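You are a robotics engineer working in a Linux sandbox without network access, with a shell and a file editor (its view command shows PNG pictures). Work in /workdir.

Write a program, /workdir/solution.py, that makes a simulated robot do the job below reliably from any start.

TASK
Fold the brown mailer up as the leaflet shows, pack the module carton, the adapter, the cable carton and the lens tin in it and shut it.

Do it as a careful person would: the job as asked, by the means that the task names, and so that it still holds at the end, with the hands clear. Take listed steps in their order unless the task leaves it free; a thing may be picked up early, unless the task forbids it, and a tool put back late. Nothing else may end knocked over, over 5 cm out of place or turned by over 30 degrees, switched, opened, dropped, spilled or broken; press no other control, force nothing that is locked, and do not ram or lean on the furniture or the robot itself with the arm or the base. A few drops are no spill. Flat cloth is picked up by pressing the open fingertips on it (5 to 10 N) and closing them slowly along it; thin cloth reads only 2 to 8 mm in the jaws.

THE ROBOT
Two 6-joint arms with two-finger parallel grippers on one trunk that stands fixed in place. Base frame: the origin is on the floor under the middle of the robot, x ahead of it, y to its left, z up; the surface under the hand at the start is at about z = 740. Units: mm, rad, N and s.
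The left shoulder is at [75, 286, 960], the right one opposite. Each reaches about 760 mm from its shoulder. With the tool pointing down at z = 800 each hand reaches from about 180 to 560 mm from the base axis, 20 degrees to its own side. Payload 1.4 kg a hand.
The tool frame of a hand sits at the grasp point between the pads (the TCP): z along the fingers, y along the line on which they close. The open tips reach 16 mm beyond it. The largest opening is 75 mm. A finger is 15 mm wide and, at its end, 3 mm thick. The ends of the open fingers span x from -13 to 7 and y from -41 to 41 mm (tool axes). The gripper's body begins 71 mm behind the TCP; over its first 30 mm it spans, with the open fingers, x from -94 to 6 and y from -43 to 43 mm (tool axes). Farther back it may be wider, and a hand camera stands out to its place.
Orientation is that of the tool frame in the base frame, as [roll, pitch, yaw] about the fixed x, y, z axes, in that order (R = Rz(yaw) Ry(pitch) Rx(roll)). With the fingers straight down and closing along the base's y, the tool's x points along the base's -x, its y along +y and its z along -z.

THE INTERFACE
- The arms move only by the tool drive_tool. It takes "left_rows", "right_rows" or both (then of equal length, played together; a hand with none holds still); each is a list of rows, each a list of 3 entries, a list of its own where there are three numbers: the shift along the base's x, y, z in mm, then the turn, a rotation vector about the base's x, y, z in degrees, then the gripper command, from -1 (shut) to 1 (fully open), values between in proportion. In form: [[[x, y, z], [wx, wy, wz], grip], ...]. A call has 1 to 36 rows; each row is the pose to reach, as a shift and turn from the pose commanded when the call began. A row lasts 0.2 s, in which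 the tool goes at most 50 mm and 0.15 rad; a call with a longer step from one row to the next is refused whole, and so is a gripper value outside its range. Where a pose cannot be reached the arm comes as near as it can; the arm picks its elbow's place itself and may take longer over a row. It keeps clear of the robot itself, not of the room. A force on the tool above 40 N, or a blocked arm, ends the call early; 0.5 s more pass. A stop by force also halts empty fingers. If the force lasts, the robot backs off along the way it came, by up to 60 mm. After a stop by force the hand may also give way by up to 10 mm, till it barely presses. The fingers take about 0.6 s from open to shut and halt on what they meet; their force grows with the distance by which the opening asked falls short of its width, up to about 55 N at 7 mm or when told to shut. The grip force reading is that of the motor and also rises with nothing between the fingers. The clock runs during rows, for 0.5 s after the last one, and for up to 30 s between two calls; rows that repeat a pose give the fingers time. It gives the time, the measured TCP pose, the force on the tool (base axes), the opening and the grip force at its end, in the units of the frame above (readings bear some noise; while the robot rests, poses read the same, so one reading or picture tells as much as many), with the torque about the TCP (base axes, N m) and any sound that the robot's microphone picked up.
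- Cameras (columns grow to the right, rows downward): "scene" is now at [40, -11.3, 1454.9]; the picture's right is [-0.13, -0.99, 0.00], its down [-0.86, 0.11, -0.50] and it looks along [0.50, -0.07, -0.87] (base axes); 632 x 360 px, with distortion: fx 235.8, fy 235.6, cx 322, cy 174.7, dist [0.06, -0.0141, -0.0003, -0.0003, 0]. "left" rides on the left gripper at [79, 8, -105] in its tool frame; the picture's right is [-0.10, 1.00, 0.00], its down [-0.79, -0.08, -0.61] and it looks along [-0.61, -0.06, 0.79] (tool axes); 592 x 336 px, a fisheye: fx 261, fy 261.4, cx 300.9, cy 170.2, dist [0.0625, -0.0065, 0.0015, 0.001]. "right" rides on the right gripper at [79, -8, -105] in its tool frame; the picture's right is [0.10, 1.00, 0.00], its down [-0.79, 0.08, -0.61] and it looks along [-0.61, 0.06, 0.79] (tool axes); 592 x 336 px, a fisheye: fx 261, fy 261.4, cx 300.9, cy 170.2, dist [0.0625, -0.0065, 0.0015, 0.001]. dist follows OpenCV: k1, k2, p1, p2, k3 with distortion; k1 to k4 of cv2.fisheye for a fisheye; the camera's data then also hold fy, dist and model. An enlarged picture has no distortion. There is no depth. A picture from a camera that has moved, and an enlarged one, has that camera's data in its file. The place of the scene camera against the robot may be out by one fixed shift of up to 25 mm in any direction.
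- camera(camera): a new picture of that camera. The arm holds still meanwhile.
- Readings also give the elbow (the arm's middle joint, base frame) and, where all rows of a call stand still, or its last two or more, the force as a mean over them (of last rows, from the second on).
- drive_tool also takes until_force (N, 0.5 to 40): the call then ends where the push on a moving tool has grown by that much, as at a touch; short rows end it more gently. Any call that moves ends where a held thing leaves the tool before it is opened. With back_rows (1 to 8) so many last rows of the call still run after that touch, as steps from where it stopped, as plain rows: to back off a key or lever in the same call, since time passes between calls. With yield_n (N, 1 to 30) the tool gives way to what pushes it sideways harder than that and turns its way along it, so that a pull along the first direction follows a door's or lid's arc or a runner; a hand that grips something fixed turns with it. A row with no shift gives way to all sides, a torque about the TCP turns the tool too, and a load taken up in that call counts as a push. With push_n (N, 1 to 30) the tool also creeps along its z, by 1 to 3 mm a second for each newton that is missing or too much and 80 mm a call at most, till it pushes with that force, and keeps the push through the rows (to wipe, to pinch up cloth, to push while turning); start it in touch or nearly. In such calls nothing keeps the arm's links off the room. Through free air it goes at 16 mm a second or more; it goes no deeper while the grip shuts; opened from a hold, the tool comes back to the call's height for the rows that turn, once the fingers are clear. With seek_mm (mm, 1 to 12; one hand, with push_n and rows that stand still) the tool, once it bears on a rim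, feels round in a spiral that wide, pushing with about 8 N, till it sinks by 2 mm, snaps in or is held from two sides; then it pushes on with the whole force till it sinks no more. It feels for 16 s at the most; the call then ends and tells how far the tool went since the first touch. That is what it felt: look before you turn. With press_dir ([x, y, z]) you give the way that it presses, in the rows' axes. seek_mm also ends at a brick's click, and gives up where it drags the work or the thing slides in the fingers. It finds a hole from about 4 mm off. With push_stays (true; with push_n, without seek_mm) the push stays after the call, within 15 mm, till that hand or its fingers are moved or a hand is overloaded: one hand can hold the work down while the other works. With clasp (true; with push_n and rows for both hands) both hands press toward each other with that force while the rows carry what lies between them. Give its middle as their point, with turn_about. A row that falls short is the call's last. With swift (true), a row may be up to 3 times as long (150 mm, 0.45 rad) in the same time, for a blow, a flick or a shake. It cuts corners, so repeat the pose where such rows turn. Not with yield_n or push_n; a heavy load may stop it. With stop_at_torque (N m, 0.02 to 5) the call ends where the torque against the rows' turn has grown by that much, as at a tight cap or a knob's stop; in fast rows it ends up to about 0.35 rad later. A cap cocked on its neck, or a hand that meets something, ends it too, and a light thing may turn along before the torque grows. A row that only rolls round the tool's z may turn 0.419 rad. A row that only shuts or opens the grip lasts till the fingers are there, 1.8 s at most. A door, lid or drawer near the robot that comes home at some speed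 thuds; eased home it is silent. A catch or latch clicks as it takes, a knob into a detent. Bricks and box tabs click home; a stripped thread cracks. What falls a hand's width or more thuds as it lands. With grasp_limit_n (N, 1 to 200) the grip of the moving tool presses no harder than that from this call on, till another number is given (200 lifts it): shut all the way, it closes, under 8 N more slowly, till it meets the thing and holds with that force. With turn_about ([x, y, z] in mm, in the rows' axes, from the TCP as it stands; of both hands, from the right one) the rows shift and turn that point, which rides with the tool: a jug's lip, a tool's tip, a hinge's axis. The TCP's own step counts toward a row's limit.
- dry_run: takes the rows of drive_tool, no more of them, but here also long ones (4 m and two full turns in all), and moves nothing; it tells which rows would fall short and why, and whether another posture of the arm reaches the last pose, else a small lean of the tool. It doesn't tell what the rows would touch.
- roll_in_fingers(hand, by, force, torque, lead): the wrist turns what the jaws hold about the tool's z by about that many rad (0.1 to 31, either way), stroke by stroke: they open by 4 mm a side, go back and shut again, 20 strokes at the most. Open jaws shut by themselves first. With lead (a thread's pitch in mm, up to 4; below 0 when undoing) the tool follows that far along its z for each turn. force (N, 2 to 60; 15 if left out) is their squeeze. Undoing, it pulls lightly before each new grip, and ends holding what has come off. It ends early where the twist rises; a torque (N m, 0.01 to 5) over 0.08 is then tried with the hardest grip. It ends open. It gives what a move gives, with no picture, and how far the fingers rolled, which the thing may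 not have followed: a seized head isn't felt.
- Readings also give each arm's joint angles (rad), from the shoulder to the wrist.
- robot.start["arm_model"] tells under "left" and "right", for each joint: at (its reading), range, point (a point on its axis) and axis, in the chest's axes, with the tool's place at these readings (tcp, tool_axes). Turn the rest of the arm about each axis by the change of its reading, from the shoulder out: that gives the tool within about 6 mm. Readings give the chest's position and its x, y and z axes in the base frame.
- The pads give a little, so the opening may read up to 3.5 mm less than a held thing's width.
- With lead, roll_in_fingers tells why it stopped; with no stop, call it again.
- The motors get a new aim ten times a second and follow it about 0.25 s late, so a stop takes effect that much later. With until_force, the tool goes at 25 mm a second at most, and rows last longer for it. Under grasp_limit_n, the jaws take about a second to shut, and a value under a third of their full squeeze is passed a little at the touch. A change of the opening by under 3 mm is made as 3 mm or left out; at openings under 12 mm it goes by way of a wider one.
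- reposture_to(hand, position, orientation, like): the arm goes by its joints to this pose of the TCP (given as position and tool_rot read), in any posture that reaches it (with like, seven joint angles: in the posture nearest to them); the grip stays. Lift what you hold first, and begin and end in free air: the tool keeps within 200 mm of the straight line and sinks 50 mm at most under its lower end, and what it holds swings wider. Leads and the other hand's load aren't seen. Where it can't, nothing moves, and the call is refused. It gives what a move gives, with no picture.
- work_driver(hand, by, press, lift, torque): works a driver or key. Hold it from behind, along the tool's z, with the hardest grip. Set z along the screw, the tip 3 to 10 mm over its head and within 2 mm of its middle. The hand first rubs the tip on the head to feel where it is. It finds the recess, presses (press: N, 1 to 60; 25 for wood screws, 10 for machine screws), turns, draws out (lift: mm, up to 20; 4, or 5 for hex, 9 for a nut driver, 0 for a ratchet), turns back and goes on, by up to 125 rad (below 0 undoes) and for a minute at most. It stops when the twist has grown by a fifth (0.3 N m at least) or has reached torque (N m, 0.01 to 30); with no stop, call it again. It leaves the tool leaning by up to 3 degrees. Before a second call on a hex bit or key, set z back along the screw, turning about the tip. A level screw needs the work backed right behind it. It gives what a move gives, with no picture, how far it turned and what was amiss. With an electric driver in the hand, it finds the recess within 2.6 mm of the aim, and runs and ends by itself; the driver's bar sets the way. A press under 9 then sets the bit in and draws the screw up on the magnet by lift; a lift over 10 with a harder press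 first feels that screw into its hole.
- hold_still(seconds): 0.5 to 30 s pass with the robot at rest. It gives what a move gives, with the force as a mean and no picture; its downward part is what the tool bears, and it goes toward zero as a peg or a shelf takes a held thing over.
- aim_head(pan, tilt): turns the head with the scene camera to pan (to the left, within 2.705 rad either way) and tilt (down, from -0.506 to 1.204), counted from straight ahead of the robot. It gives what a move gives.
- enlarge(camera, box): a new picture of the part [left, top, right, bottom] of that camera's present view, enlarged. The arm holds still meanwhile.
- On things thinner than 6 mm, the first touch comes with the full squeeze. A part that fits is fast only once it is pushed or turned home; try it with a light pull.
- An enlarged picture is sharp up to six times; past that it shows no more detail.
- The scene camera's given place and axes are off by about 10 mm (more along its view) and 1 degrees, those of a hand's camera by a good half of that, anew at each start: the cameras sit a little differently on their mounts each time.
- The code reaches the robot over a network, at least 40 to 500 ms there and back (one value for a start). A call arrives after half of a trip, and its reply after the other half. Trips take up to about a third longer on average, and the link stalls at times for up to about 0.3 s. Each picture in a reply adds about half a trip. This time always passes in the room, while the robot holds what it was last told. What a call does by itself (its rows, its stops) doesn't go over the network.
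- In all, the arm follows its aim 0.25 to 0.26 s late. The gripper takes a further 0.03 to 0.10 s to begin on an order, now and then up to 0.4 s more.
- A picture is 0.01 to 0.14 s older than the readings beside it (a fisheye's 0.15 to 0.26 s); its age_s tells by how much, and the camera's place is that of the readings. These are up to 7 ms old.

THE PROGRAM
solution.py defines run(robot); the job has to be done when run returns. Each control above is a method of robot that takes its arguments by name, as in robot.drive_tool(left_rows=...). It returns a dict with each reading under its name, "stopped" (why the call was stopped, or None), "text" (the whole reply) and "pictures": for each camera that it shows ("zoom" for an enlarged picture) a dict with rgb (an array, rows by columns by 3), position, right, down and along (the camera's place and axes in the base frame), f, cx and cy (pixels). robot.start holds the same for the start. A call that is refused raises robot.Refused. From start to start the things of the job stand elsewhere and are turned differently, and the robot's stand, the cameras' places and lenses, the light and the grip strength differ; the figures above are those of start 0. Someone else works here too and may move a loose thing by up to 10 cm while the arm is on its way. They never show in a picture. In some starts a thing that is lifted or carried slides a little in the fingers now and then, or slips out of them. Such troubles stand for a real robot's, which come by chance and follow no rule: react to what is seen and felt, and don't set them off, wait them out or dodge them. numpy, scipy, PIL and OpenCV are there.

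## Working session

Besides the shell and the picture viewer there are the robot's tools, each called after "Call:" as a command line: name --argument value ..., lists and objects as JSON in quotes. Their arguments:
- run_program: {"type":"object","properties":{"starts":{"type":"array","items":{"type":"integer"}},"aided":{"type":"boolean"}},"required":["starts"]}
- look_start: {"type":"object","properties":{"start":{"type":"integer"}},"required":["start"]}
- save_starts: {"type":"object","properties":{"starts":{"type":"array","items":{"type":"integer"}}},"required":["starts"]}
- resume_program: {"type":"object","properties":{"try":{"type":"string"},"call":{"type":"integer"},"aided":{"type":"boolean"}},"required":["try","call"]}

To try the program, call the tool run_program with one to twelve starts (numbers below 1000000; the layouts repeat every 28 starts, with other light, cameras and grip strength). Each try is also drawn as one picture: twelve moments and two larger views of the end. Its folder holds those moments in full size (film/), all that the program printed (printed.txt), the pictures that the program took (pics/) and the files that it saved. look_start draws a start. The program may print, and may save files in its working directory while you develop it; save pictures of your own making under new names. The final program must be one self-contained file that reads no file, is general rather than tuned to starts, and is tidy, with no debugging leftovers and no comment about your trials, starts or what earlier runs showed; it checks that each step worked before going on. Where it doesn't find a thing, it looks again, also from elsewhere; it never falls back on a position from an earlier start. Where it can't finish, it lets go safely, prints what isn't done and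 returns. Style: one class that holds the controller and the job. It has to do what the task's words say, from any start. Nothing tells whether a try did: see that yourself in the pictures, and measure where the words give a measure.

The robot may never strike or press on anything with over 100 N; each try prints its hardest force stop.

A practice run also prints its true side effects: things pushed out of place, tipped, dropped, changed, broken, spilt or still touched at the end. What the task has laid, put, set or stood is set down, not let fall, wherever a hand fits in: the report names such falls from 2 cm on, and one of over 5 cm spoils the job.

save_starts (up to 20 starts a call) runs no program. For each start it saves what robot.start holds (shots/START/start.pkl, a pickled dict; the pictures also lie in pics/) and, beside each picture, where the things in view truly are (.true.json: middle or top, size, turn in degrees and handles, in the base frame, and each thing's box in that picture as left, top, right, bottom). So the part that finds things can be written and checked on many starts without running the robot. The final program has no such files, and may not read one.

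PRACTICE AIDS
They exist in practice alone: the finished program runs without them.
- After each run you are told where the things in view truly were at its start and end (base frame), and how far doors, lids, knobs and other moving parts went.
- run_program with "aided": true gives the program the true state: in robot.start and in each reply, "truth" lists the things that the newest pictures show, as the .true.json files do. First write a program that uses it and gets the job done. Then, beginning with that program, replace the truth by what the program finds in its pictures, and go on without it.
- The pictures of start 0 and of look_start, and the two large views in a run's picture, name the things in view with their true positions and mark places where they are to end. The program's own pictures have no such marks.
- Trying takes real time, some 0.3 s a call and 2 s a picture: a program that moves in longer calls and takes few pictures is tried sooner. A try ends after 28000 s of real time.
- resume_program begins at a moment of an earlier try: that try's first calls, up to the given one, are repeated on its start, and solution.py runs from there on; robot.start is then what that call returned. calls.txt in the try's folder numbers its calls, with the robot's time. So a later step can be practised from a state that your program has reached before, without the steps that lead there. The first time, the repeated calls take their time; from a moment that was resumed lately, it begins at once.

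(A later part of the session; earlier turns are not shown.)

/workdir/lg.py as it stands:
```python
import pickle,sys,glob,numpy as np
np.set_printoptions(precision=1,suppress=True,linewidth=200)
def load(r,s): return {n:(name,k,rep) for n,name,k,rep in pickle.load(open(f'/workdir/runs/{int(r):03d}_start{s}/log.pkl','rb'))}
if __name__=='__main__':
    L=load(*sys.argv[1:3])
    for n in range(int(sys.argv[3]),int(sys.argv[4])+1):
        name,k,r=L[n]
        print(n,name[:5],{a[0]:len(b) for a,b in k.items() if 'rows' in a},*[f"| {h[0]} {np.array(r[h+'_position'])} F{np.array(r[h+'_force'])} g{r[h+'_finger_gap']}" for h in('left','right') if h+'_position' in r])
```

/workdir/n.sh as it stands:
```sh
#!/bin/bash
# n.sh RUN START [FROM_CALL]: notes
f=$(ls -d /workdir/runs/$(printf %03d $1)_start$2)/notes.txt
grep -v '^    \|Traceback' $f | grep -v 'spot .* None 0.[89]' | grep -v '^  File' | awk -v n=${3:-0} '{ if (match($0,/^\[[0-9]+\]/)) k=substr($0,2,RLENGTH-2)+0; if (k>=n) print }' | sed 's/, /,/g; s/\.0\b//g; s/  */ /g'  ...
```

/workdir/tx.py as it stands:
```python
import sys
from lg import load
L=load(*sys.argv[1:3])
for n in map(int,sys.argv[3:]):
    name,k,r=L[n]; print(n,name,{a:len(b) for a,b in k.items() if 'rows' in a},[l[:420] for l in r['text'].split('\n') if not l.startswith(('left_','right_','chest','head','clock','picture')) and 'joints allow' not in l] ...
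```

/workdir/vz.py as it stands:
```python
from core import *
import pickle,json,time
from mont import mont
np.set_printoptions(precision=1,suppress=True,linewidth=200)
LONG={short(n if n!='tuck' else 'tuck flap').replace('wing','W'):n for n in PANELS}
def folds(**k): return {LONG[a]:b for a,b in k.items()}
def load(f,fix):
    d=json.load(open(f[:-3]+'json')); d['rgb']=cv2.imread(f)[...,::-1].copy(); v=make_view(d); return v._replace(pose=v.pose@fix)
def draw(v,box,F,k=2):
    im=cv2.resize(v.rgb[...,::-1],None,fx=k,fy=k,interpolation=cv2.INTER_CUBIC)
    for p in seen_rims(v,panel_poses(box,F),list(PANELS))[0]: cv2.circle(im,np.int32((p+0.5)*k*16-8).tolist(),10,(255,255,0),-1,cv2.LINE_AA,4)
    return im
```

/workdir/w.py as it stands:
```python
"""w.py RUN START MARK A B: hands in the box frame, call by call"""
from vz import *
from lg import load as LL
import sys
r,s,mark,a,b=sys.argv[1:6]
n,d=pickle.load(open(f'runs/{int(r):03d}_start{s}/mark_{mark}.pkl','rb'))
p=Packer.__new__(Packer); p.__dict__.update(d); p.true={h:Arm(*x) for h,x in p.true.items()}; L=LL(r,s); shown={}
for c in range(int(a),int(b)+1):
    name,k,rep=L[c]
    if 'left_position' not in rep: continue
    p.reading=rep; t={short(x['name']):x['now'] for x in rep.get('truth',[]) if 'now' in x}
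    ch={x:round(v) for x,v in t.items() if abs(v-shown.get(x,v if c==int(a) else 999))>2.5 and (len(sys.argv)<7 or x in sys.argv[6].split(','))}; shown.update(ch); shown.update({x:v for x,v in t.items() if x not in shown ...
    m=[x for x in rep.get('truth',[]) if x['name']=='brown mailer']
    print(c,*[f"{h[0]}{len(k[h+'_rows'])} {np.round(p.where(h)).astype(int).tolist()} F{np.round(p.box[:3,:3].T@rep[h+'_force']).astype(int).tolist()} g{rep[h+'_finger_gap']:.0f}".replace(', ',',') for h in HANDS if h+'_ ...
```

```bash
cd /workdir && python3 tx.py 72 8 277 280; python3 w.py 72 8 rolling_the_left_wall 275 283; python3 w.py 72 12 folding_the_left_wing 465 478 lW,rW,L;  python3 tx.py 72 12 493; W=150 ./n.sh 72 12 450 | head -8; cat g3.py
```

```text
277 drive_tool {'left_rows': 3, 'right_rows': 3} ["left hand out of reach, approached as far as the arm can: row 3 (row 3: the arm would meet the robot's body; short by 8.0 mm and 0.017 rad)"]
280 drive_tool {'left_rows': 5} ["left hand out of reach, approached as far as the arm can: row 1 (row 1: the arm would meet the robot's body; short by 15.0 mm and 0.0 rad)"]
275 r4 [79,-25,3] F[1,0,2] g36  y-89 t0 
276 r4 [87,-25,4] F[-1,-1,1] g27 rI=82 rT=84 y-89 t0 STOP
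277 l3 [-24,-12,0] F[0,0,15] g0 r3 [87,-25,4] F[2,-2,3] g27  y-89 t0 
278 l3 [-22,-13,0] F[-1,-1,16] g0  y-89 t0 
279 l3 [-17,-12,3] F[0,-2,17] g13  y-89 t0 
280 l5 [-17,-12,3] F[0,-1,16] g13  y-89 t0 
281 l3 [-17,-12,2] F[-1,-1,16] g13  y-89 t0 
282 l3 [-11,-11,5] F[1,-2,18] g26  y-89 t0 
283 l5 [-11,-11,5] F[0,-1,18] g26  y-89 t0 
465 l17 [-22,-59,117] F[-6,-3,0] g0  y-86 t0 
466 l5 [-23,-31,23] F[2,1,2] g0  y-86 t0 
467 l7 [-23,-34,18] F[1,0,20] g0  y-86 t0 
468 r13 [163,85,115] F[-1,-8,1] g0 rW=-1 y-86 t0 
469 r5 [113,87,114] F[0,-1,0] g0  y-86 t0 
470 r34 [58,35,109] F[1,-2,0] g0 rW=143 L=-3 y-86 t0 
471 l3 [-23,-34,18] F[0,0,21] g0  y-86 t0 
472 l3 [-22,-33,18] F[0,0,19] g14  y-86 t0 
473 l5 [-61,-93,27] F[3,4,0] g14 rW=81 L=1 y-78 t0 
474 r3 [52,37,114] F[1,0,-1] g0  y-78 t0 
475 r3 [50,38,114] F[0,1,1] g14 rW=92 y-79 t0 
476 r5 [77,-11,138] F[-2,2,-2] g14 rW=81 y-79 t0 
477 l24 [-461,-178,165] F[1,1,0] g14 r24 [377,-182,227] F[-1,2,-1] g14 lW=76 y-79 t0 
478  y-79 t0 
493 drive_tool {'left_rows': 7} ["left hand out of reach, approached as far as the arm can: row 5 (row 5: the arm would meet the robot's body; short by 9.0 mm and 0.035 rad)"]
[450] packed? lens tin [37.37,-24.73,1.5] 86.44
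MARK packing_the_lens_tin call 450 clock 956.4
[464] inspect 767 [410.41,-8.24] -86.44 L=1/-0 lW=94/96 rW=1/-1
MARK folding_the_left_wing call 464 clock 994.3
folding the right wing: a move was cut short: head pan,tilt: [0.002,1.002]
[477] ASTRAY left [45.84,-40.92,53.65]
[480] inspect 412 moved [338.45,21.28] -79.66 L=-6/1 lW=80/76 rW=85/81
sliding the mailer back: the left hand has missed the card
"""offline geometry: hands, arms, card; clearances and pictures"""
from core import *
from scipy.spatial import ConvexHull, cKDTree
import pickle
np.set_printoptions(precision=2,suppress=True,linewidth=200)
_d=pickle.load(open('/workdir/shots/4/start.pkl','rb'))
ARM={h:make_arm(_d['arm_model'][h],np.array(_d['chest position'])) for h in HANDS}
SEC=[(16,-6,6,3),(4,-16,6,4.5),(-5,-24,6,6),(-16,-34,6,9),(-25,-44,6,12),(-36,-56,6,16),(-46,-75,6,20),(-52,-94,6,21),(-66,-94,6,22)]
def boxv(x,y,z): return np.array([(a,b,c) for a in x for b in y for c in z],float)
def cyl(a,b,r,n=12):
    a,b=np.array(a,float),np.array(b,float); z=unit(b-a); x=unit(np.cross(z,[0.3,0.5,0.81])); y=np.cross(z,x); t=np.arange(n)*2*np.pi/n
    ring=r*(np.outer(np.cos(t),x)+np.outer(np.sin(t),y)); return np.r_[a+ring,b+ring]
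def surf(V,step):
    out=[V]
    for s in ConvexHull(V).simplices:
        T=V[s]; e=[np.linalg.norm(T[(i+1)%3]-T[(i+2)%3]) for i in range(3)]; k=int(np.argmin(e)); a,b,c=T[k],T[(k+1)%3],T[(k+2)%3]
        for t in np.linspace(0,1,int(max(e)/step)+2)[1:]:
            p,q=a+(b-a)*t,a+(c-a)*t; out.append(np.linspace(p,q,int(np.linalg.norm(p-q)/step)+2))
    P=np.vstack(out); return P[np.unique(np.round(P/(0.6*step)),axis=0,return_index=True)[1]] if step>2 else P[np.unique(np.round(P/0.9),axis=0,return_index=True)[1]]
FING=[np.r_[boxv(a[1:3],(0,a[3]),(a[0]-16,)),boxv(b[1:3],(0,b[3]),(b[0]-16,))] for a,b in zip(SEC,SEC[1:])]
FP=np.vstack([surf(V,1.5 if i<1 else 2.5 if i<4 else 4) for i,V in enumerate(FING)])
def body(h):
    s=-SIDE[h]
    return [boxv((-94,6),(-43,43),(-82,-111)),cyl((-44,0,-111),(-44,0,-175),30),boxv((75,97),(8*s-12,8*s+12),(-122,-146)),cyl((0,0,-135),(80,8*s,-138),6,6)]
BP={h:np.vstack([surf(V,5) for V in body(h)]) for h in HANDS}
def half(grip): return (grip+1)/2*38
def hand_pieces(h,G,grip):
    P=[(V+(0,half(grip),0))*(1,s,1) for V in FING for s in(1,-1)]+body(h)
    return [carry(G,V) for V in P]
def hand_points(h,G,grip):
    return carry(G,np.r_[FP+(0,half(grip),0),(FP+(0,half(grip),0))*(1,-1,1),BP[h]])
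def arm_caps(h,q,arm=None):
    tip,P,A=chain(arm or ARM[h],q)
    c=carry(tip,(-44,0,-183))
    return [(P[1],P[2],38),(P[2],P[3],30),(P[3]-A[3]*15,P[3]+A[3]*15,32),(P[3],P[4],28),(P[4]+A[4]*-5,c+(c-P[4])*0.3,30)]
def arm_points(h,q,arm=None):
    out=[]
    for a,b,r in arm_caps(h,q,arm):
        n=int(np.linalg.norm(b-a)/10)+2; ring=cyl(a,b,r,16)[:16]-a
        out+=[(np.linspace(a,b,n)[:,None]+ring).reshape(-1,3)]
    return np.vstack(out)
# ---- card
def mir(P,s): return np.array(P,float)*(s,1)
def sym(P): P=np.array(P,float); return np.r_[P,P[::-1]*(-1,1)]
PAN={'floor':(None,None,None,sym([(96.7,-55),(96.7,55)])),
 'F':('floor',(0,-56.5),(-1,0),sym([(95,-57),(95,-113.8)])),
 'B':('floor',(0,56.5),(1,0),sym([(95,57),(95,114)])),
 'L':('B',(0,114.7),(1,0),sym([(87.3,115),(87.3,224)])),
 'K':('L',(0,224.2),(1,0),sym([(82.3,225),(82.3,254),(76,270),(61,276.2)]))}
for n,s in(('l',-1),('r',1)):
    ear=[(95.5,59.3),(142.8,59.3),(146.3,63),(146.3,96.4),(121.6,110.4),(95.5,112.3)]
    PAN[n+'fe']=('F',(95*s,0),(0,-s),mir(ear,s)*(1,-1)); PAN[n+'be']=('B',(95*s,0),(0,-s),mir(ear,s))
    PAN[n+'O']=('floor',(98.2*s,0),(0,-s),mir([(98.5,-58),(156.2,-58),(156.2,58),(98.5,58)],s))
    PAN[n+'T']=(n+'O',(156.2*s,0),(0,-s),mir([(156.2,-53.7),(163.1,-53.7),(163.1,53.7),(156.2,53.7)],s))
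    PAN[n+'I']=(n+'T',(163.1*s,0),(0,-s),mir([(163.1,-53.6),(218,-50.8),(218,50.8),(163.1,53.6)],s))
    PAN[n+'W']=('L',(87.3*s,0),(0,-s),mir([(87.5,117.3),(102.8,122.2),(120.2,138.6),(135.6,163.4),(135.6,200.6),(87.5,217.8)],s))
def panel_poses(A):
    out={}
    for n,(par,pt,ax,poly) in PAN.items():
        if par is None:
            R=rot_x(-A.get('tilt',0)); p=np.array([0,56.5,0]); out[n]=pose(R,p-R@p); continue
        R=turn(np.radians(A.get(n,0))*np.r_[ax,0.]); p=np.r_[pt,0.]; out[n]=out[par]@pose(R,p-R@p)
    return out
EQ={n:ConvexHull(v[3]).equations for n,v in PAN.items()}
def card_gaps(P,A,B=np.eye(4)):
    """signed distance of points to each panel"""
    out={}
    for n,M in panel_poses(A).items():
        Q=carry(invert(B@M),P); a=(Q[:,:2]@EQ[n][:,:2].T+EQ[n][:,2]).max(1); b=np.abs(Q[:,2])-1.5
        out[n]=np.where((a>0)&(b>0),np.hypot(a,b),np.maximum(a,b))
    return out
def card_pieces(A,B): return [carry(B@M,np.r_[np.c_[PAN[n][3],PAN[n][3][:,0]*0+1.5],np.c_[PAN[n][3],PAN[n][3][:,0]*0-1.5]]) for n,M in panel_poses(A).items()]
def ik(h,G,margin=0.08,arm=None):
    s=SIDE[h]
    for q0 in ([0.4*s,0.9,1.3,0.9,1.57,0.],[0.6*s,0.8,2.2,-0.5,1.57,0.]):
        q=inverse(arm or ARM[h],G,np.array(q0),margin)
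        if q is not None: return q
def hands_gap(S,arms=ARM):
    P={h:np.r_[hand_points(h,G,g)[::3],arm_points(h,q,arms[h])] for h,(G,g,q) in S.items()}
    return cKDTree(P['left']).query(P['right'])[0].min()
def body_gap(h,G,g,q):
    P=np.r_[hand_points(h,G,g)[::3],arm_points(h,q)]; P=P[np.linalg.norm(P-(60,-300*SIDE[h],960),axis=1)>120]
    d=np.abs(P-(0,0,890))-(135,380,25); return np.linalg.norm(np.maximum(d,0),axis=1).min()+min(d.max(1).min(),0)
def report(S,A,B,lim=6):
    """S: hand -> (pose, grip, q)"""
    s=''
    for h,(G,g,q) in S.items():
        P=hand_points(h,G,g)
        if q is not None: P=np.r_[P,arm_points(h,q)]
        s+=f' {h[0]}:'+('' if q is not None else 'NOIK ')
        for n,d in card_gaps(P,A,B).items():
            if d.min()<lim: s+=f"{n}={d.min():.1f}(z{carry(invert(G),P[d.argmin()])[2]:.0f}) "
        if P[:,2].min()-B[2,3]+1.5<lim: s+=f'table={P[:,2].min()-B[2,3]+1.5:.1f} '
    if len(S)==2 and all(v[2] is not None for v in S.values()): s+=f' hands {hands_gap(S):.0f}'
    return s
def render(pieces,B,az,el,scale=1.0,size=(420,340),centre=(0,10,60)):
    """orthographic, z-buffered; az 0 looks from the robot"""
    f=np.array([np.sin(np.radians(-az))*np.cos(np.radians(el)),np.cos(np.radians(az))*np.cos(np.radians(el)),-np.sin(np.radians(el))])
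    r=np.array([np.cos(np.radians(az)),np.sin(np.radians(az)),0]); R=np.array([r,np.cross(f,r),f])
    im=np.full((size[1],size[0],3),235,np.uint8); Z=np.full(im.shape[:2],1e9,np.float32)
    for V,col in pieces:
        Q=(carry(invert(B),V)-centre)@R.T*scale+(size[0]/2,size[1]/2,0); H=ConvexHull(Q,qhull_options='QJ')
        for s,e in zip(H.simplices,H.equations):
            if e[2]>-0.02: continue
            T=Q[s]; x0,y0=np.maximum(np.floor(T[:,:2].min(0)),0).astype(int); x1,y1=np.minimum(np.ceil(T[:,:2].max(0))+1,size).astype(int)
            if x1<=x0 or y1<=y0: continue
            m=np.zeros((y1-y0,x1-x0),np.uint8); cv2.fillConvexPoly(m,np.int32((T[:,:2]-(x0,y0))*16),1,8,4)
            X,Y=np.meshgrid(np.arange(x0,x1),np.arange(y0,y1)); z=np.clip(-(e[0]*X+e[1]*Y+e[3])/e[2],T[:,2].min(),T[:,2].max())
            k=(m>0)&(z<Z[y0:y1,x0:x1]); Z[y0:y1,x0:x1][k]=z[k]; im[y0:y1,x0:x1][k]=np.clip(np.array(col)*(0.62+0.38*(e[:3]@unit([0.4,-0.6,-0.7]))),0,255)
    E=np.zeros(Z.shape,bool); E[1:]|=np.abs(np.diff(Z,axis=0))>6; E[:,1:]|=np.abs(np.diff(Z,axis=1))>6; im[E]//=3
    return im
def scene(S,A,B):
    P=[(V,(110,170,230)) for V in card_pieces(A,B)]
    for h,(G,g,q) in S.items():
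        col=(230,140,110) if h=='left' else (120,200,120)
        P+=[(V,col) for V in hand_pieces(h,G,g)]
        if q is not None: P+=[(cyl(a,b,r,10),(215,215,215)) for a,b,r in arm_caps(h,q)[1:]]
    return P
def show(frames,views=((0,20),(90,0)),cols=None,scale=0.8,out='/workdir/tmp/a.png',**k):
    from mont import mont
    ims=[render(scene(S,A,B),B,*v,scale=scale,**k) for S,A,B in frames for v in views]
    mont(ims,cols or min(len(ims),4),out,1,[i//len(views) for i in range(len(ims))])
def BOX(x=440,y=0,yaw=-90): return pose(rot_z(yaw),(x,y,741.5))
def hs(B,h,R,at,g=-1,off=(0,0,0)):
    G=B@pose(R,np.array(at,float)-R@np.array(off,float)); return (G,g,ik(h,G))
if __name__=='__main__':
    B=BOX(469,-13,-95); fr=[]
    for A,l,r in [({},(aim((0.2,0,-1),(-1,0,0)),(10,10,1.5),1),(aim((0,0.12,-1),(1,0,0)),(30,-126,25),-1)),
                  (dict(F=90,B=90,lfe=90,rfe=90,lbe=90,rbe=90,lO=90,lT=90,lI=90,rO=45,L=20,K=60,lW=80),(aim((0.3,0,-1),(0,-1,0)),(-30,0,1.5),-1),(aim((-0.4,0,-1),(0,-1,0)),(190,0,80),-1))]:
        S={'left':hs(B,'left',*l),'right':hs(B,'right',*r)}; print(report(S,A,B)); fr.append((S,A,B))
    show(fr)
```

```bash
cd /workdir; ls; wc -l src/*.py; cat build.py
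```

```text
a1.py
a2.py
a3.py
a4.py
a5.py
build.py
c1.py
c2.py
c3.py
c4.py
c5.py
c6.py
core.py
e1.py
ed.py
fake.py
g3.py
geo.py
jumps.py
lg.py
lib.py
model.py
mont.py
n.sh
off.py
off2.py
opt.py
pics
reach.py
runs
s.sh
shots
solution.py
src
start0
t.py
t1.py
t2.py
tmp
tx.py
v.py
vz.py
w.py
wa.py
x.py
x1.py
x2.py
   415 src/a_head.py
   189 src/aa_card.py
   196 src/ab_items.py
   339 src/b_ctl.py
   476 src/c_fold.py
   275 src/d_pack.py
   111 src/dev.py
   138 src/e_slide.py
    81 src/f_job.py
  2220 total
"""build.py EXPERIMENT [RUN:START:MARK ...]: dev solution.py (and core.py for offline use)"""
import sys,glob,base64,zlib,pickle
src=''.join(open(f).read() for f in sorted(glob.glob('/workdir/src/[a-z]*_*.py')))+open('/workdir/src/dev.py').read()
open('/workdir/core.py','w').write(src+'\nSTATE=None\n')
if len(sys.argv)>1:
    st={}
    for a in sys.argv[2:]:
        r,ss,mark=a.split(':')
        for s in ss.split(','):
            d=f'/workdir/runs/{int(r):03d}_start{s}'; raw=open(f'{d}/mark_{mark}.pkl','rb').read()
            n,m=pickle.loads(raw)
            st[tuple(m['reading']['left_joint angles'])+(m['reading']['clock'],)]=base64.b64encode(zlib.compress(raw)).decode(); print('resume',d[14:],'call',n)
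    open('/workdir/solution.py','w').write(src+'\n\n'+open(sys.argv[1]).read()+f'\nSTATE={st!r}\n')
```

```bash
cd /workdir; cat src/b_ctl.py
```

```text
class Packer:
    """The controller of both arms and the job."""

    def __init__(self, robot):
        self.robot = robot
        self.reading = robot.start
        chest = np.array(robot.start["chest position"])
        self.arms = {h: make_arm(robot.start["arm_model"][h], chest) for h in HANDS}
        self.told_mount = {h: invert(self.read_pose(h)) @ make_view(robot.start["pictures"][h]).pose
                           for h in HANDS}
        self.true, self.mount, self.head_fix = dict(self.arms), dict(self.told_mount), np.eye(4)
        self.sightings, self.placings, self.head = [], [], robot.start["head pan, tilt"]
        self.box, self.home, self.folds, self.clicks, self.locked = None, None, dict.fromkeys(PANELS, 0), 0, set()
        self.things, self.packed, self.clutter, self.bare, self.edge = {}, [], None, None, None
        self.grip = {h: 1.0 for h in HANDS}
        self.sent, self.owed, self.wanted, self.push, self.lead, self.bias = {}, {}, {}, {}, {}, {}
        for hand in HANDS:
            self.forget_aim(hand)

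    # ------------------------------------------------------------ moving

    def read_angles(self, hand):
        return np.array(self.reading[hand + "_joint angles"])[JOINTS]

    def read_pose(self, hand):
        rotation = Rotation.from_euler("xyz", self.reading[hand + "_tool_rot"]).as_matrix()
        return pose(rotation, self.reading[hand + "_position"]) @ pose(at=(0, 0, TIP))

    def link_angles(self, hand):
        """The readings, less the play by which the upright first joint trails its motor."""
        return self.read_angles(hand) - np.eye(6)[0] * PLAY * self.lead[hand][0] / LAG[0]

    def tip_at(self, hand, angles):
        return forward(self.true[hand], angles + sag(self.true[hand], angles))

    def actual(self, hand):
        """Where the fingertips are, by the calibrated arm."""
        return self.tip_at(hand, self.link_angles(hand))

    def goal(self, hand):
        """Where the fingertips were last sent."""
        return self.tip_at(hand, self.wanted[hand])

    def forget_aim(self, hand):
        self.wanted[hand] = self.read_angles(hand)
        self.sent[hand] = forward(self.arms[hand], self.wanted[hand])
        self.push[hand], self.lead[hand], self.bias[hand] = np.zeros(3), np.zeros(6), np.zeros(6)
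        self.owed.pop(hand, None)

    def solve(self, hand, goal, near, margin=0.03, exact=False):
        """Joint readings at which the fingertips are truly at the goal, or None."""
        angles = inverse(self.true[hand], goal, near, margin)
        if angles is None and not exact:
            angles = nearly(self.true[hand], goal, near, margin)
        return None if angles is None else angles - sag(self.true[hand], angles)

    def plan(self, ways, speed):
        """Rows of (joint angles, push, grip) for each hand, through the ways' stations in step."""
        rows = {h: [] for h in ways}
        state = {h: (self.goal(h), self.push[h], self.grip[h]) for h in ways}
        angles = dict(self.wanted)
        for index in range(max(len(way) for way in ways.values())):
            ends, count = {}, 1
            for hand, way in ways.items():
                station = way[min(index, len(way) - 1)]
                start, push, grip = state[hand]
                ends[hand] = (station.get("pose", start), np.array(station.get("push", push), float),
                              station.get("grip", grip))
                shift, spin = gap_between(start, ends[hand][0])
                need = (np.linalg.norm(shift) + 2 * np.linalg.norm(ends[hand][1] - push)) / speed
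                need = max(need, np.linalg.norm(spin) / min(0.11, 0.012 * speed),
                           station.get("rows", 3 * abs(ends[hand][2] - grip) / 2))
                count = max(count, int(np.ceil(need - 1e-6)))
            for hand in ways:
                (start, push, grip), (end, end_push, end_grip) = state[hand], ends[hand]
                for share in np.arange(1, count + 1) / count:
                    angles[hand] = self.solve(hand, blend(start, end, share), angles[hand])
                    if angles[hand] is None:
                        raise Trouble(f"the {hand} hand cannot reach {np.round(end[:3, 3])}")
                    rows[hand].append((angles[hand], push + (end_push - push) * share,
                                       grip + (end_grip - grip) * share))
                state[hand] = ends[hand]
        return rows

    def reaches(self, hand, *goals):
        """Whether the hand can go through these poses."""
        try:
            self.plan({hand: [dict(pose=goal) for goal in goals]}, 60)
        except Trouble:
            return False
        return True

    def posture(self, hand, goal, margin=0.08, exact=True):
        """Joint readings for a pose anywhere about the table, or None."""
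        arm = self.true[hand]
        wrist = carry(goal, (-44, 0, -183)) - arm.points[0]
        seed = np.array([np.arctan2(wrist[1], wrist[0]) * arm.axes[0, 2], 0.9, 1.4, 0.8, 1.57, 0])
        twist = invert(forward(arm, seed)) @ goal
        seed[5] = np.arctan2(twist[1, 0] - twist[0, 1], twist[0, 0] + twist[1, 1]) * (arm.axes[5] @ arm.tip[:3, 2])
        return self.solve(hand, goal, np.clip(seed, *arm.limits.T), margin, exact)

    def route(self, hand, goal, heights=None):
        """Stations that lead to a pose by turning all joints evenly, over whatever is in the way."""
        here, start, end = self.goal(hand), self.wanted[hand], self.posture(hand, goal, 0.03, False)
        if end is None:
            raise Trouble(f"the {hand} hand cannot reach {np.round(goal[:3, 3])}")
        count = 2 + int(max(np.linalg.norm(gap_between(here, goal)[0]) / 30, np.abs(end - start).max() / 0.11))
        postures = np.linspace(start, end, count + 1)[1:-1]
        plain = [self.tip_at(hand, angles) for angles in postures]
        way = [raised(place, z - place[2, 3]) for place, z in zip(plain, np.linspace(here[2, 3], goal[2, 3], count + 1)[1:])]
        if heights is not None:
            lifts = maximum_filter1d([max(0, 8 - headroom(heights, place, OPENING, True)) for place in way], 3)
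            way = [raised(place, lift) for place, lift in zip(way, lifts)]
        way = [place if self.solve(hand, place, angles, 0.05, True) is not None else spare
               for place, spare, angles in zip(way, plain, postures)]
        return [dict(pose=place) for place in way + [goal]]

    def command(self, hand, angles, push):
        """The pose to ask for: it leads the joints' friction and winds them up for the push."""
        arm = self.arms[hand]
        change = angles - self.wanted[hand]
        self.lead[hand] = np.clip(self.lead[hand] + 3 * change, -LAG, LAG)
        self.bias[hand] = self.bias[hand] * np.exp(-np.abs(change).max() / 0.8)
        self.wanted[hand], self.push[hand] = angles, push
        wind_up = jacobian(arm, angles)[1][:3].T @ push / 1000 / STIFFNESS
        asked = np.clip(angles + self.lead[hand] + self.bias[hand] + wind_up,
                        arm.limits[:, 0] + 0.015, arm.limits[:, 1] - 0.015)
        return forward(arm, asked)

    def move(self, speed=30.0, squeeze=None, **ways):
        """Leads hands through stations, at `speed` mm a row. A station is a dict that may give
        a pose, a push (N, base axes) to exert there, a grip and a least number of rows."""
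        rows = self.plan(ways, speed)
        self.send([{h: (self.command(h, angles, push), grip) for h, (angles, push, grip) in zip(ways, step)}
                   for step in zip(*rows.values())], squeeze)

    def send(self, steps, squeeze):
        """Plays steps, each of which gives some hands a pose to ask for and a grip. Card that
        springs from between the fingers stops the arms, and a jolt may make a pressing arm slack:
        they then go on from where they are."""
        for _ in range(len(steps) + 8):
            rows, last = [], dict(self.sent)
            for index, step in enumerate({**self.owed, **step} for step in steps):
                gaps = [gap_between(last[h], end) for h, (end, _) in step.items()]
                count = 1 + int(max(max(np.linalg.norm(a) / 46, np.linalg.norm(b) / 0.14) for a, b in gaps))
                rows += [(index, {h: (blend(last[h], end, (k + 1) / count), grip)
                                  for h, (end, grip) in step.items()}) for k in range(count)]
                last.update({h: end for h, (end, _) in step.items()})
            self.drive([row for _, row in rows[:36]], squeeze)
            stopped, done = self.reading["stopped"], 36
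            if "left the tool" in str(stopped):
                done = int(re.search(r"in row (\d+)", stopped).group(1)) - 1
            elif stopped or "out of reach" in self.reading["text"]:
                break
            self.owed = {h: (self.sent[h], self.grip[h]) for h in HANDS if stopped or self.slack(h)}
            self.sent.update({h: forward(self.arms[h], self.read_angles(h)) for h in self.owed})
            if self.owed and not stopped: self.note('SLACK', list(self.owed))
            if done >= len(rows):
                return
            steps = steps[rows[done][0]:]
        for hand in HANDS:
            self.forget_aim(hand)
        raise Trouble("a move was cut short: " + self.reading["text"].splitlines()[-1])

    def slack(self, hand):
        """Whether an arm exerts no force though its command lies far from where it is."""
        lag = np.linalg.norm(gap_between(self.read_pose(hand), self.sent[hand])[0])
        return np.linalg.norm(self.push[hand]) > 9 and lag > 25 and np.linalg.norm(self.reading[hand + "_force"]) < 3

    def drive(self, rows, squeeze):
        back, tables = pose(at=(0, 0, -TIP)), {"grasp_limit_n": squeeze} if squeeze else {}
        for hand in rows[0]:
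            origin = self.sent[hand] @ back
            gaps = [(*gap_between(origin, row[hand][0] @ back), row[hand][1]) for row in rows]
            tables[hand + "_rows"] = [[shift.tolist(), np.degrees(spin).tolist(), float(np.clip(grip, -1, 1))]
                                      for shift, spin, grip in gaps]
            self.sent[hand], self.grip[hand] = rows[-1][hand]
        self.reading = self.robot.drive_tool(**tables)
        self.clicks += "click" in self.reading["text"]

    def settle(self, hand, within=1.2):
        """Trims the command of a free hand, for the moves to come too, till it is where it was sent."""
        for _ in range(4):
            if np.linalg.norm(gap_between(self.actual(hand), self.goal(hand))[0]) < within:
                return
            error = np.clip(self.wanted[hand] - self.link_angles(hand), -0.02, 0.02)
            self.bias[hand] = self.bias[hand] + 0.8 * error
            self.lead[hand] = np.clip(self.lead[hand] + 3 * error, -LAG, LAG)
            self.move(**{hand: [dict(rows=2)]})

    def park(self, *hands, ahead=250):
        """Lifts the hands and takes them out of the head camera's way."""
        ways = {}
        for hand in hands or HANDS:
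            aside = pose(aim((0, 0, -1), (-1, 0, 0)), (ahead, -SIDE[hand] * (650 - ahead), TABLE + 220))
            if np.linalg.norm(gap_between(self.goal(hand), aside)[0]) > 10:
                ways[hand] = [dict(station, push=(0, 0, 0)) for station in self.route(hand, aside, self.heights())]
        if ways:
            self.move(speed=45, **ways)
        for hand in ways:
            if np.linalg.norm(gap_between(self.actual(hand), self.goal(hand))[0]) > 14:
                self.note('ASTRAY', hand, gap_between(self.actual(hand), self.goal(hand))[0])
                tool = backed(self.sent[hand], TIP)
                self.reading = self.robot.reposture_to(
                    hand=hand, position=tool[:3, 3].tolist(), like=self.reading[hand + "_joint angles"],
                    orientation=Rotation.from_matrix(tool[:3, :3]).as_euler("xyz").tolist())

    # ------------------------------------------------------------ looking

    def look(self, camera="scene"):
        view = make_view(self.robot.camera(camera=camera)["pictures"][camera])
        if camera == "scene":
            self.scene = view
            return view._replace(pose=view.pose @ self.head_fix)
        return view._replace(pose=self.actual(camera) @ self.mount[camera])

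    def zoom(self, points):
        """An enlarged head picture that holds the points."""
        pixels = project(self.scene, points, self.scene.pose @ self.head_fix)
        height, width = self.scene.rgb.shape[:2]
        middle = (pixels.min(0) + pixels.max(0)) / 2
        half = np.array([width, height]) / 2 * np.clip((np.ptp(pixels, axis=0) / (width, height)).max(), 1 / 6, 1)
        middle = np.clip(middle, half, (width, height) - half)
        box = [int(round(edge)) for edge in np.r_[middle - half, middle + half]]
        view = make_view(self.robot.enlarge(camera="scene", box=box)["pictures"]["zoom"])
        return view._replace(pose=view.pose @ self.head_fix)

    def search_blank(self):
        """The flat blank's rough pose, by matching its shape anywhere on the table."""
        step, corner, half = 4.0, (-100, -800), 75
        kind = card_map(top_view(self.look(), corner, (1300, 1600), step, TABLE))
        best = (0, None)
        for yaw in range(0, 360, 3):
            corners = carry(pose(rot_z(yaw)), np.c_[OUTLINE, 0 * OUTLINE[:, 0]])
            shape = np.zeros((2 * half + 1,) * 2, np.float32)
            cv2.fillPoly(shape, [np.int32(np.round(corners[:, 1::-1] / step)) + half], 1)
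            area = shape.sum()
            shape = 2 * shape - cv2.dilate(shape, np.ones((11, 11)))
            score = cv2.matchTemplate(np.maximum(kind, 0), shape, cv2.TM_CCORR) / area
            cell = np.array(np.unravel_index(score.argmax(), score.shape))
            if score.max() > best[0]:
                at = (cell + half) * step + corner
                best = (score.max(), pose(rot_z(yaw), (*at, TABLE + CARD / 2)))
        return best[1] if best[0] > 0.55 else None

    def inspect(self, loose):
        """Measures where the mailer stands and how far the loose panels are folded."""
        _, rough = match_shadow(self.look(), self.box, self.folds, range(-40, 41, 5), 130)
        change = invert(self.box) @ rough
        moved = np.linalg.norm(change[:2, 3]) > 9 or abs(heading(change)) > 6
        starts, corners = [self.box, rough][:1 + moved], []
        for box in starts:
            poses = panel_poses(box, self.folds)
            corners += [carry(poses[name], panel.corners) for name, panel in PANELS.items()]
        view = self.zoom(np.vstack([np.vstack(corners) + (margin, margin, 0) for margin in (-35, 35)]))
        score, self.box, self.folds = max((fit_mailer(view, box, self.folds, loose) for box in starts),
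                                          key=lambda fit: fit[0])
        self.note('inspect', round(score), 'moved' * int(moved), self.box[:2, 3], heading(self.box), ' '.join(f"{short(n)}={self.folds[n]:.0f}/{self.robot.known.get(short(n), -99):.0f}" for n in loose))

    def around_blank(self, margin=25):
        rim = OUTLINE + margin * unit(OUTLINE - (0, 60))
        return carry(self.box, np.c_[rim, 0 * rim[:, 0]])

    def find_blank(self):
        """Finds the flat blank, with the head turned if need be. Gives the head camera's pose as it is
        told and, in the blank's frame, as it is seen."""
        self.park()
        for pan, down in [(0, 1.0), (0.4, 0.9), (-0.4, 0.9), (0, 0.8)]:
            if np.abs(np.subtract(self.head, (pan, down))).max() > 0.01:
                self.head, self.reading = (pan, down), self.robot.aim_head(pan=pan, tilt=down)
            self.box = self.search_blank()
            view = None if self.box is None else self.zoom(self.around_blank(45))
            seen = view and locate_camera(view, self.box)
            if seen is not None:
                self.box = level(view.pose @ invert(seen[0]) @ self.box) if self.placings else self.box
                seen = locate_camera(view, self.box)
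            if seen is not None:
                return view.pose, invert(self.box) @ seen[0]
        raise Trouble("the flat mailer is not in sight")

    def shoot_blank(self):
        """Pictures of the blank by the hands' cameras, each with its hand and joint angles."""
        middle, shots = carry(self.box, (0, 60, 0)), []
        frame = pose(rot_z(-90), (np.clip(middle[0] - 60, 400, 440), 0.5 * middle[1], TABLE))
        for inward, ahead, spin, u, v, w in SURVEY:
            goals = {h: frame @ pose(tilt(h, inward, ahead, spin), (SIDE[h] * u, v, w)) for h in HANDS}
            ways = {h: [dict(pose=goal, grip=1), dict(rows=2)] for h, goal in goals.items() if self.reaches(h, goal)}
            if ways:
                self.move(**ways)
            shots += [(h, self.link_angles(h), self.look(h)) for h in ways]
        return shots

    def calibrate(self):
        """Finds the arms' errors and the cameras' seats from views of the blank, while that lies still."""
        told, seen = self.find_blank()
        for _ in range(4):
            shots, before = self.shoot_blank(), told @ invert(seen)
            told, seen = self.find_blank()
            change = invert(before) @ told @ invert(seen)
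            self.note('blank change', change[:3, 3], heading(change))
            if np.linalg.norm(change[:2, 3]) < 3 and abs(heading(change)) < 1:
                break
        self.placings.append(self.box)
        earlier = list(self.sightings)
        for search in (True, False):
            self.sightings = list(earlier)
            for hand, angles, view in shots:
                found = locate_camera(view._replace(pose=self.tip_at(hand, angles) @ self.mount[hand]), self.box, search)
                if found is not None:
                    weight = np.linalg.inv(np.linalg.cholesky(found[1] / 2 + np.diag([0.3] * 3 + [0.001] * 3) ** 2))
                    self.sightings.append((hand, angles, len(self.placings) - 1, invert(found[0]) @ self.box, weight))
            if min(sum(sighting[0] == h for sighting in self.sightings) for h in HANDS) < 4:
                raise Trouble("the hands' cameras do not see the flat mailer")
            self.fit_calibration()
        self.head_fix = self.head_fix @ invert(told) @ self.box @ seen

    def fit_calibration(self):
        own = np.r_[[0.008] * 3, [0.04] * 3, 12, 4, 5, 0.005, 0.015, 0.005, 4, 4, 9, [0.007] * 3]
        spread = np.r_[own, own, [30, 30, 0.05] * len(self.placings)]
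        sagged = [angles + sag(self.true[hand], angles) for hand, angles, *_ in self.sightings]

        def unpack(x):
            errors = dict(zip(HANDS, x[:36].reshape(2, 18)))
            return ({h: corrected(self.arms[h], errors[h]) for h in HANDS},
                    {h: self.told_mount[h] @ nudge(errors[h][12:]) for h in HANDS},
                    [blank @ nudge([u, v, 0, 0, 0, yaw]) for blank, (u, v, yaw) in zip(self.placings, x[36:].reshape(-1, 3))])

        def misfit(x):
            (arms, mounts, blanks), parts = unpack(x), [x / spread]
            for (hand, _, placing, seen, weight), angles in zip(self.sightings, sagged):
                error = seen @ invert(blanks[placing]) @ forward(arms[hand], angles) @ mounts[hand]
                parts.append(weight @ np.r_[error[:3, 3], cv2.Rodrigues(error[:3, :3])[0].ravel()])
            return np.concatenate(parts)

        start = least_squares(misfit, 0 * spread, x_scale=spread, max_nfev=4).x
        fit = least_squares(misfit, start, x_scale=spread, loss="soft_l1", f_scale=2, ftol=1e-3)
        self.true, self.mount, self.placings = unpack(fit.x)
        self.box = self.placings[-1]
        self.note('calibration', len(self.sightings), fit.fun[len(spread):].std(), np.degrees(fit.x[3:6]), np.degrees(fit.x[21:24]), self.box[:2, 3], heading(self.box))
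```

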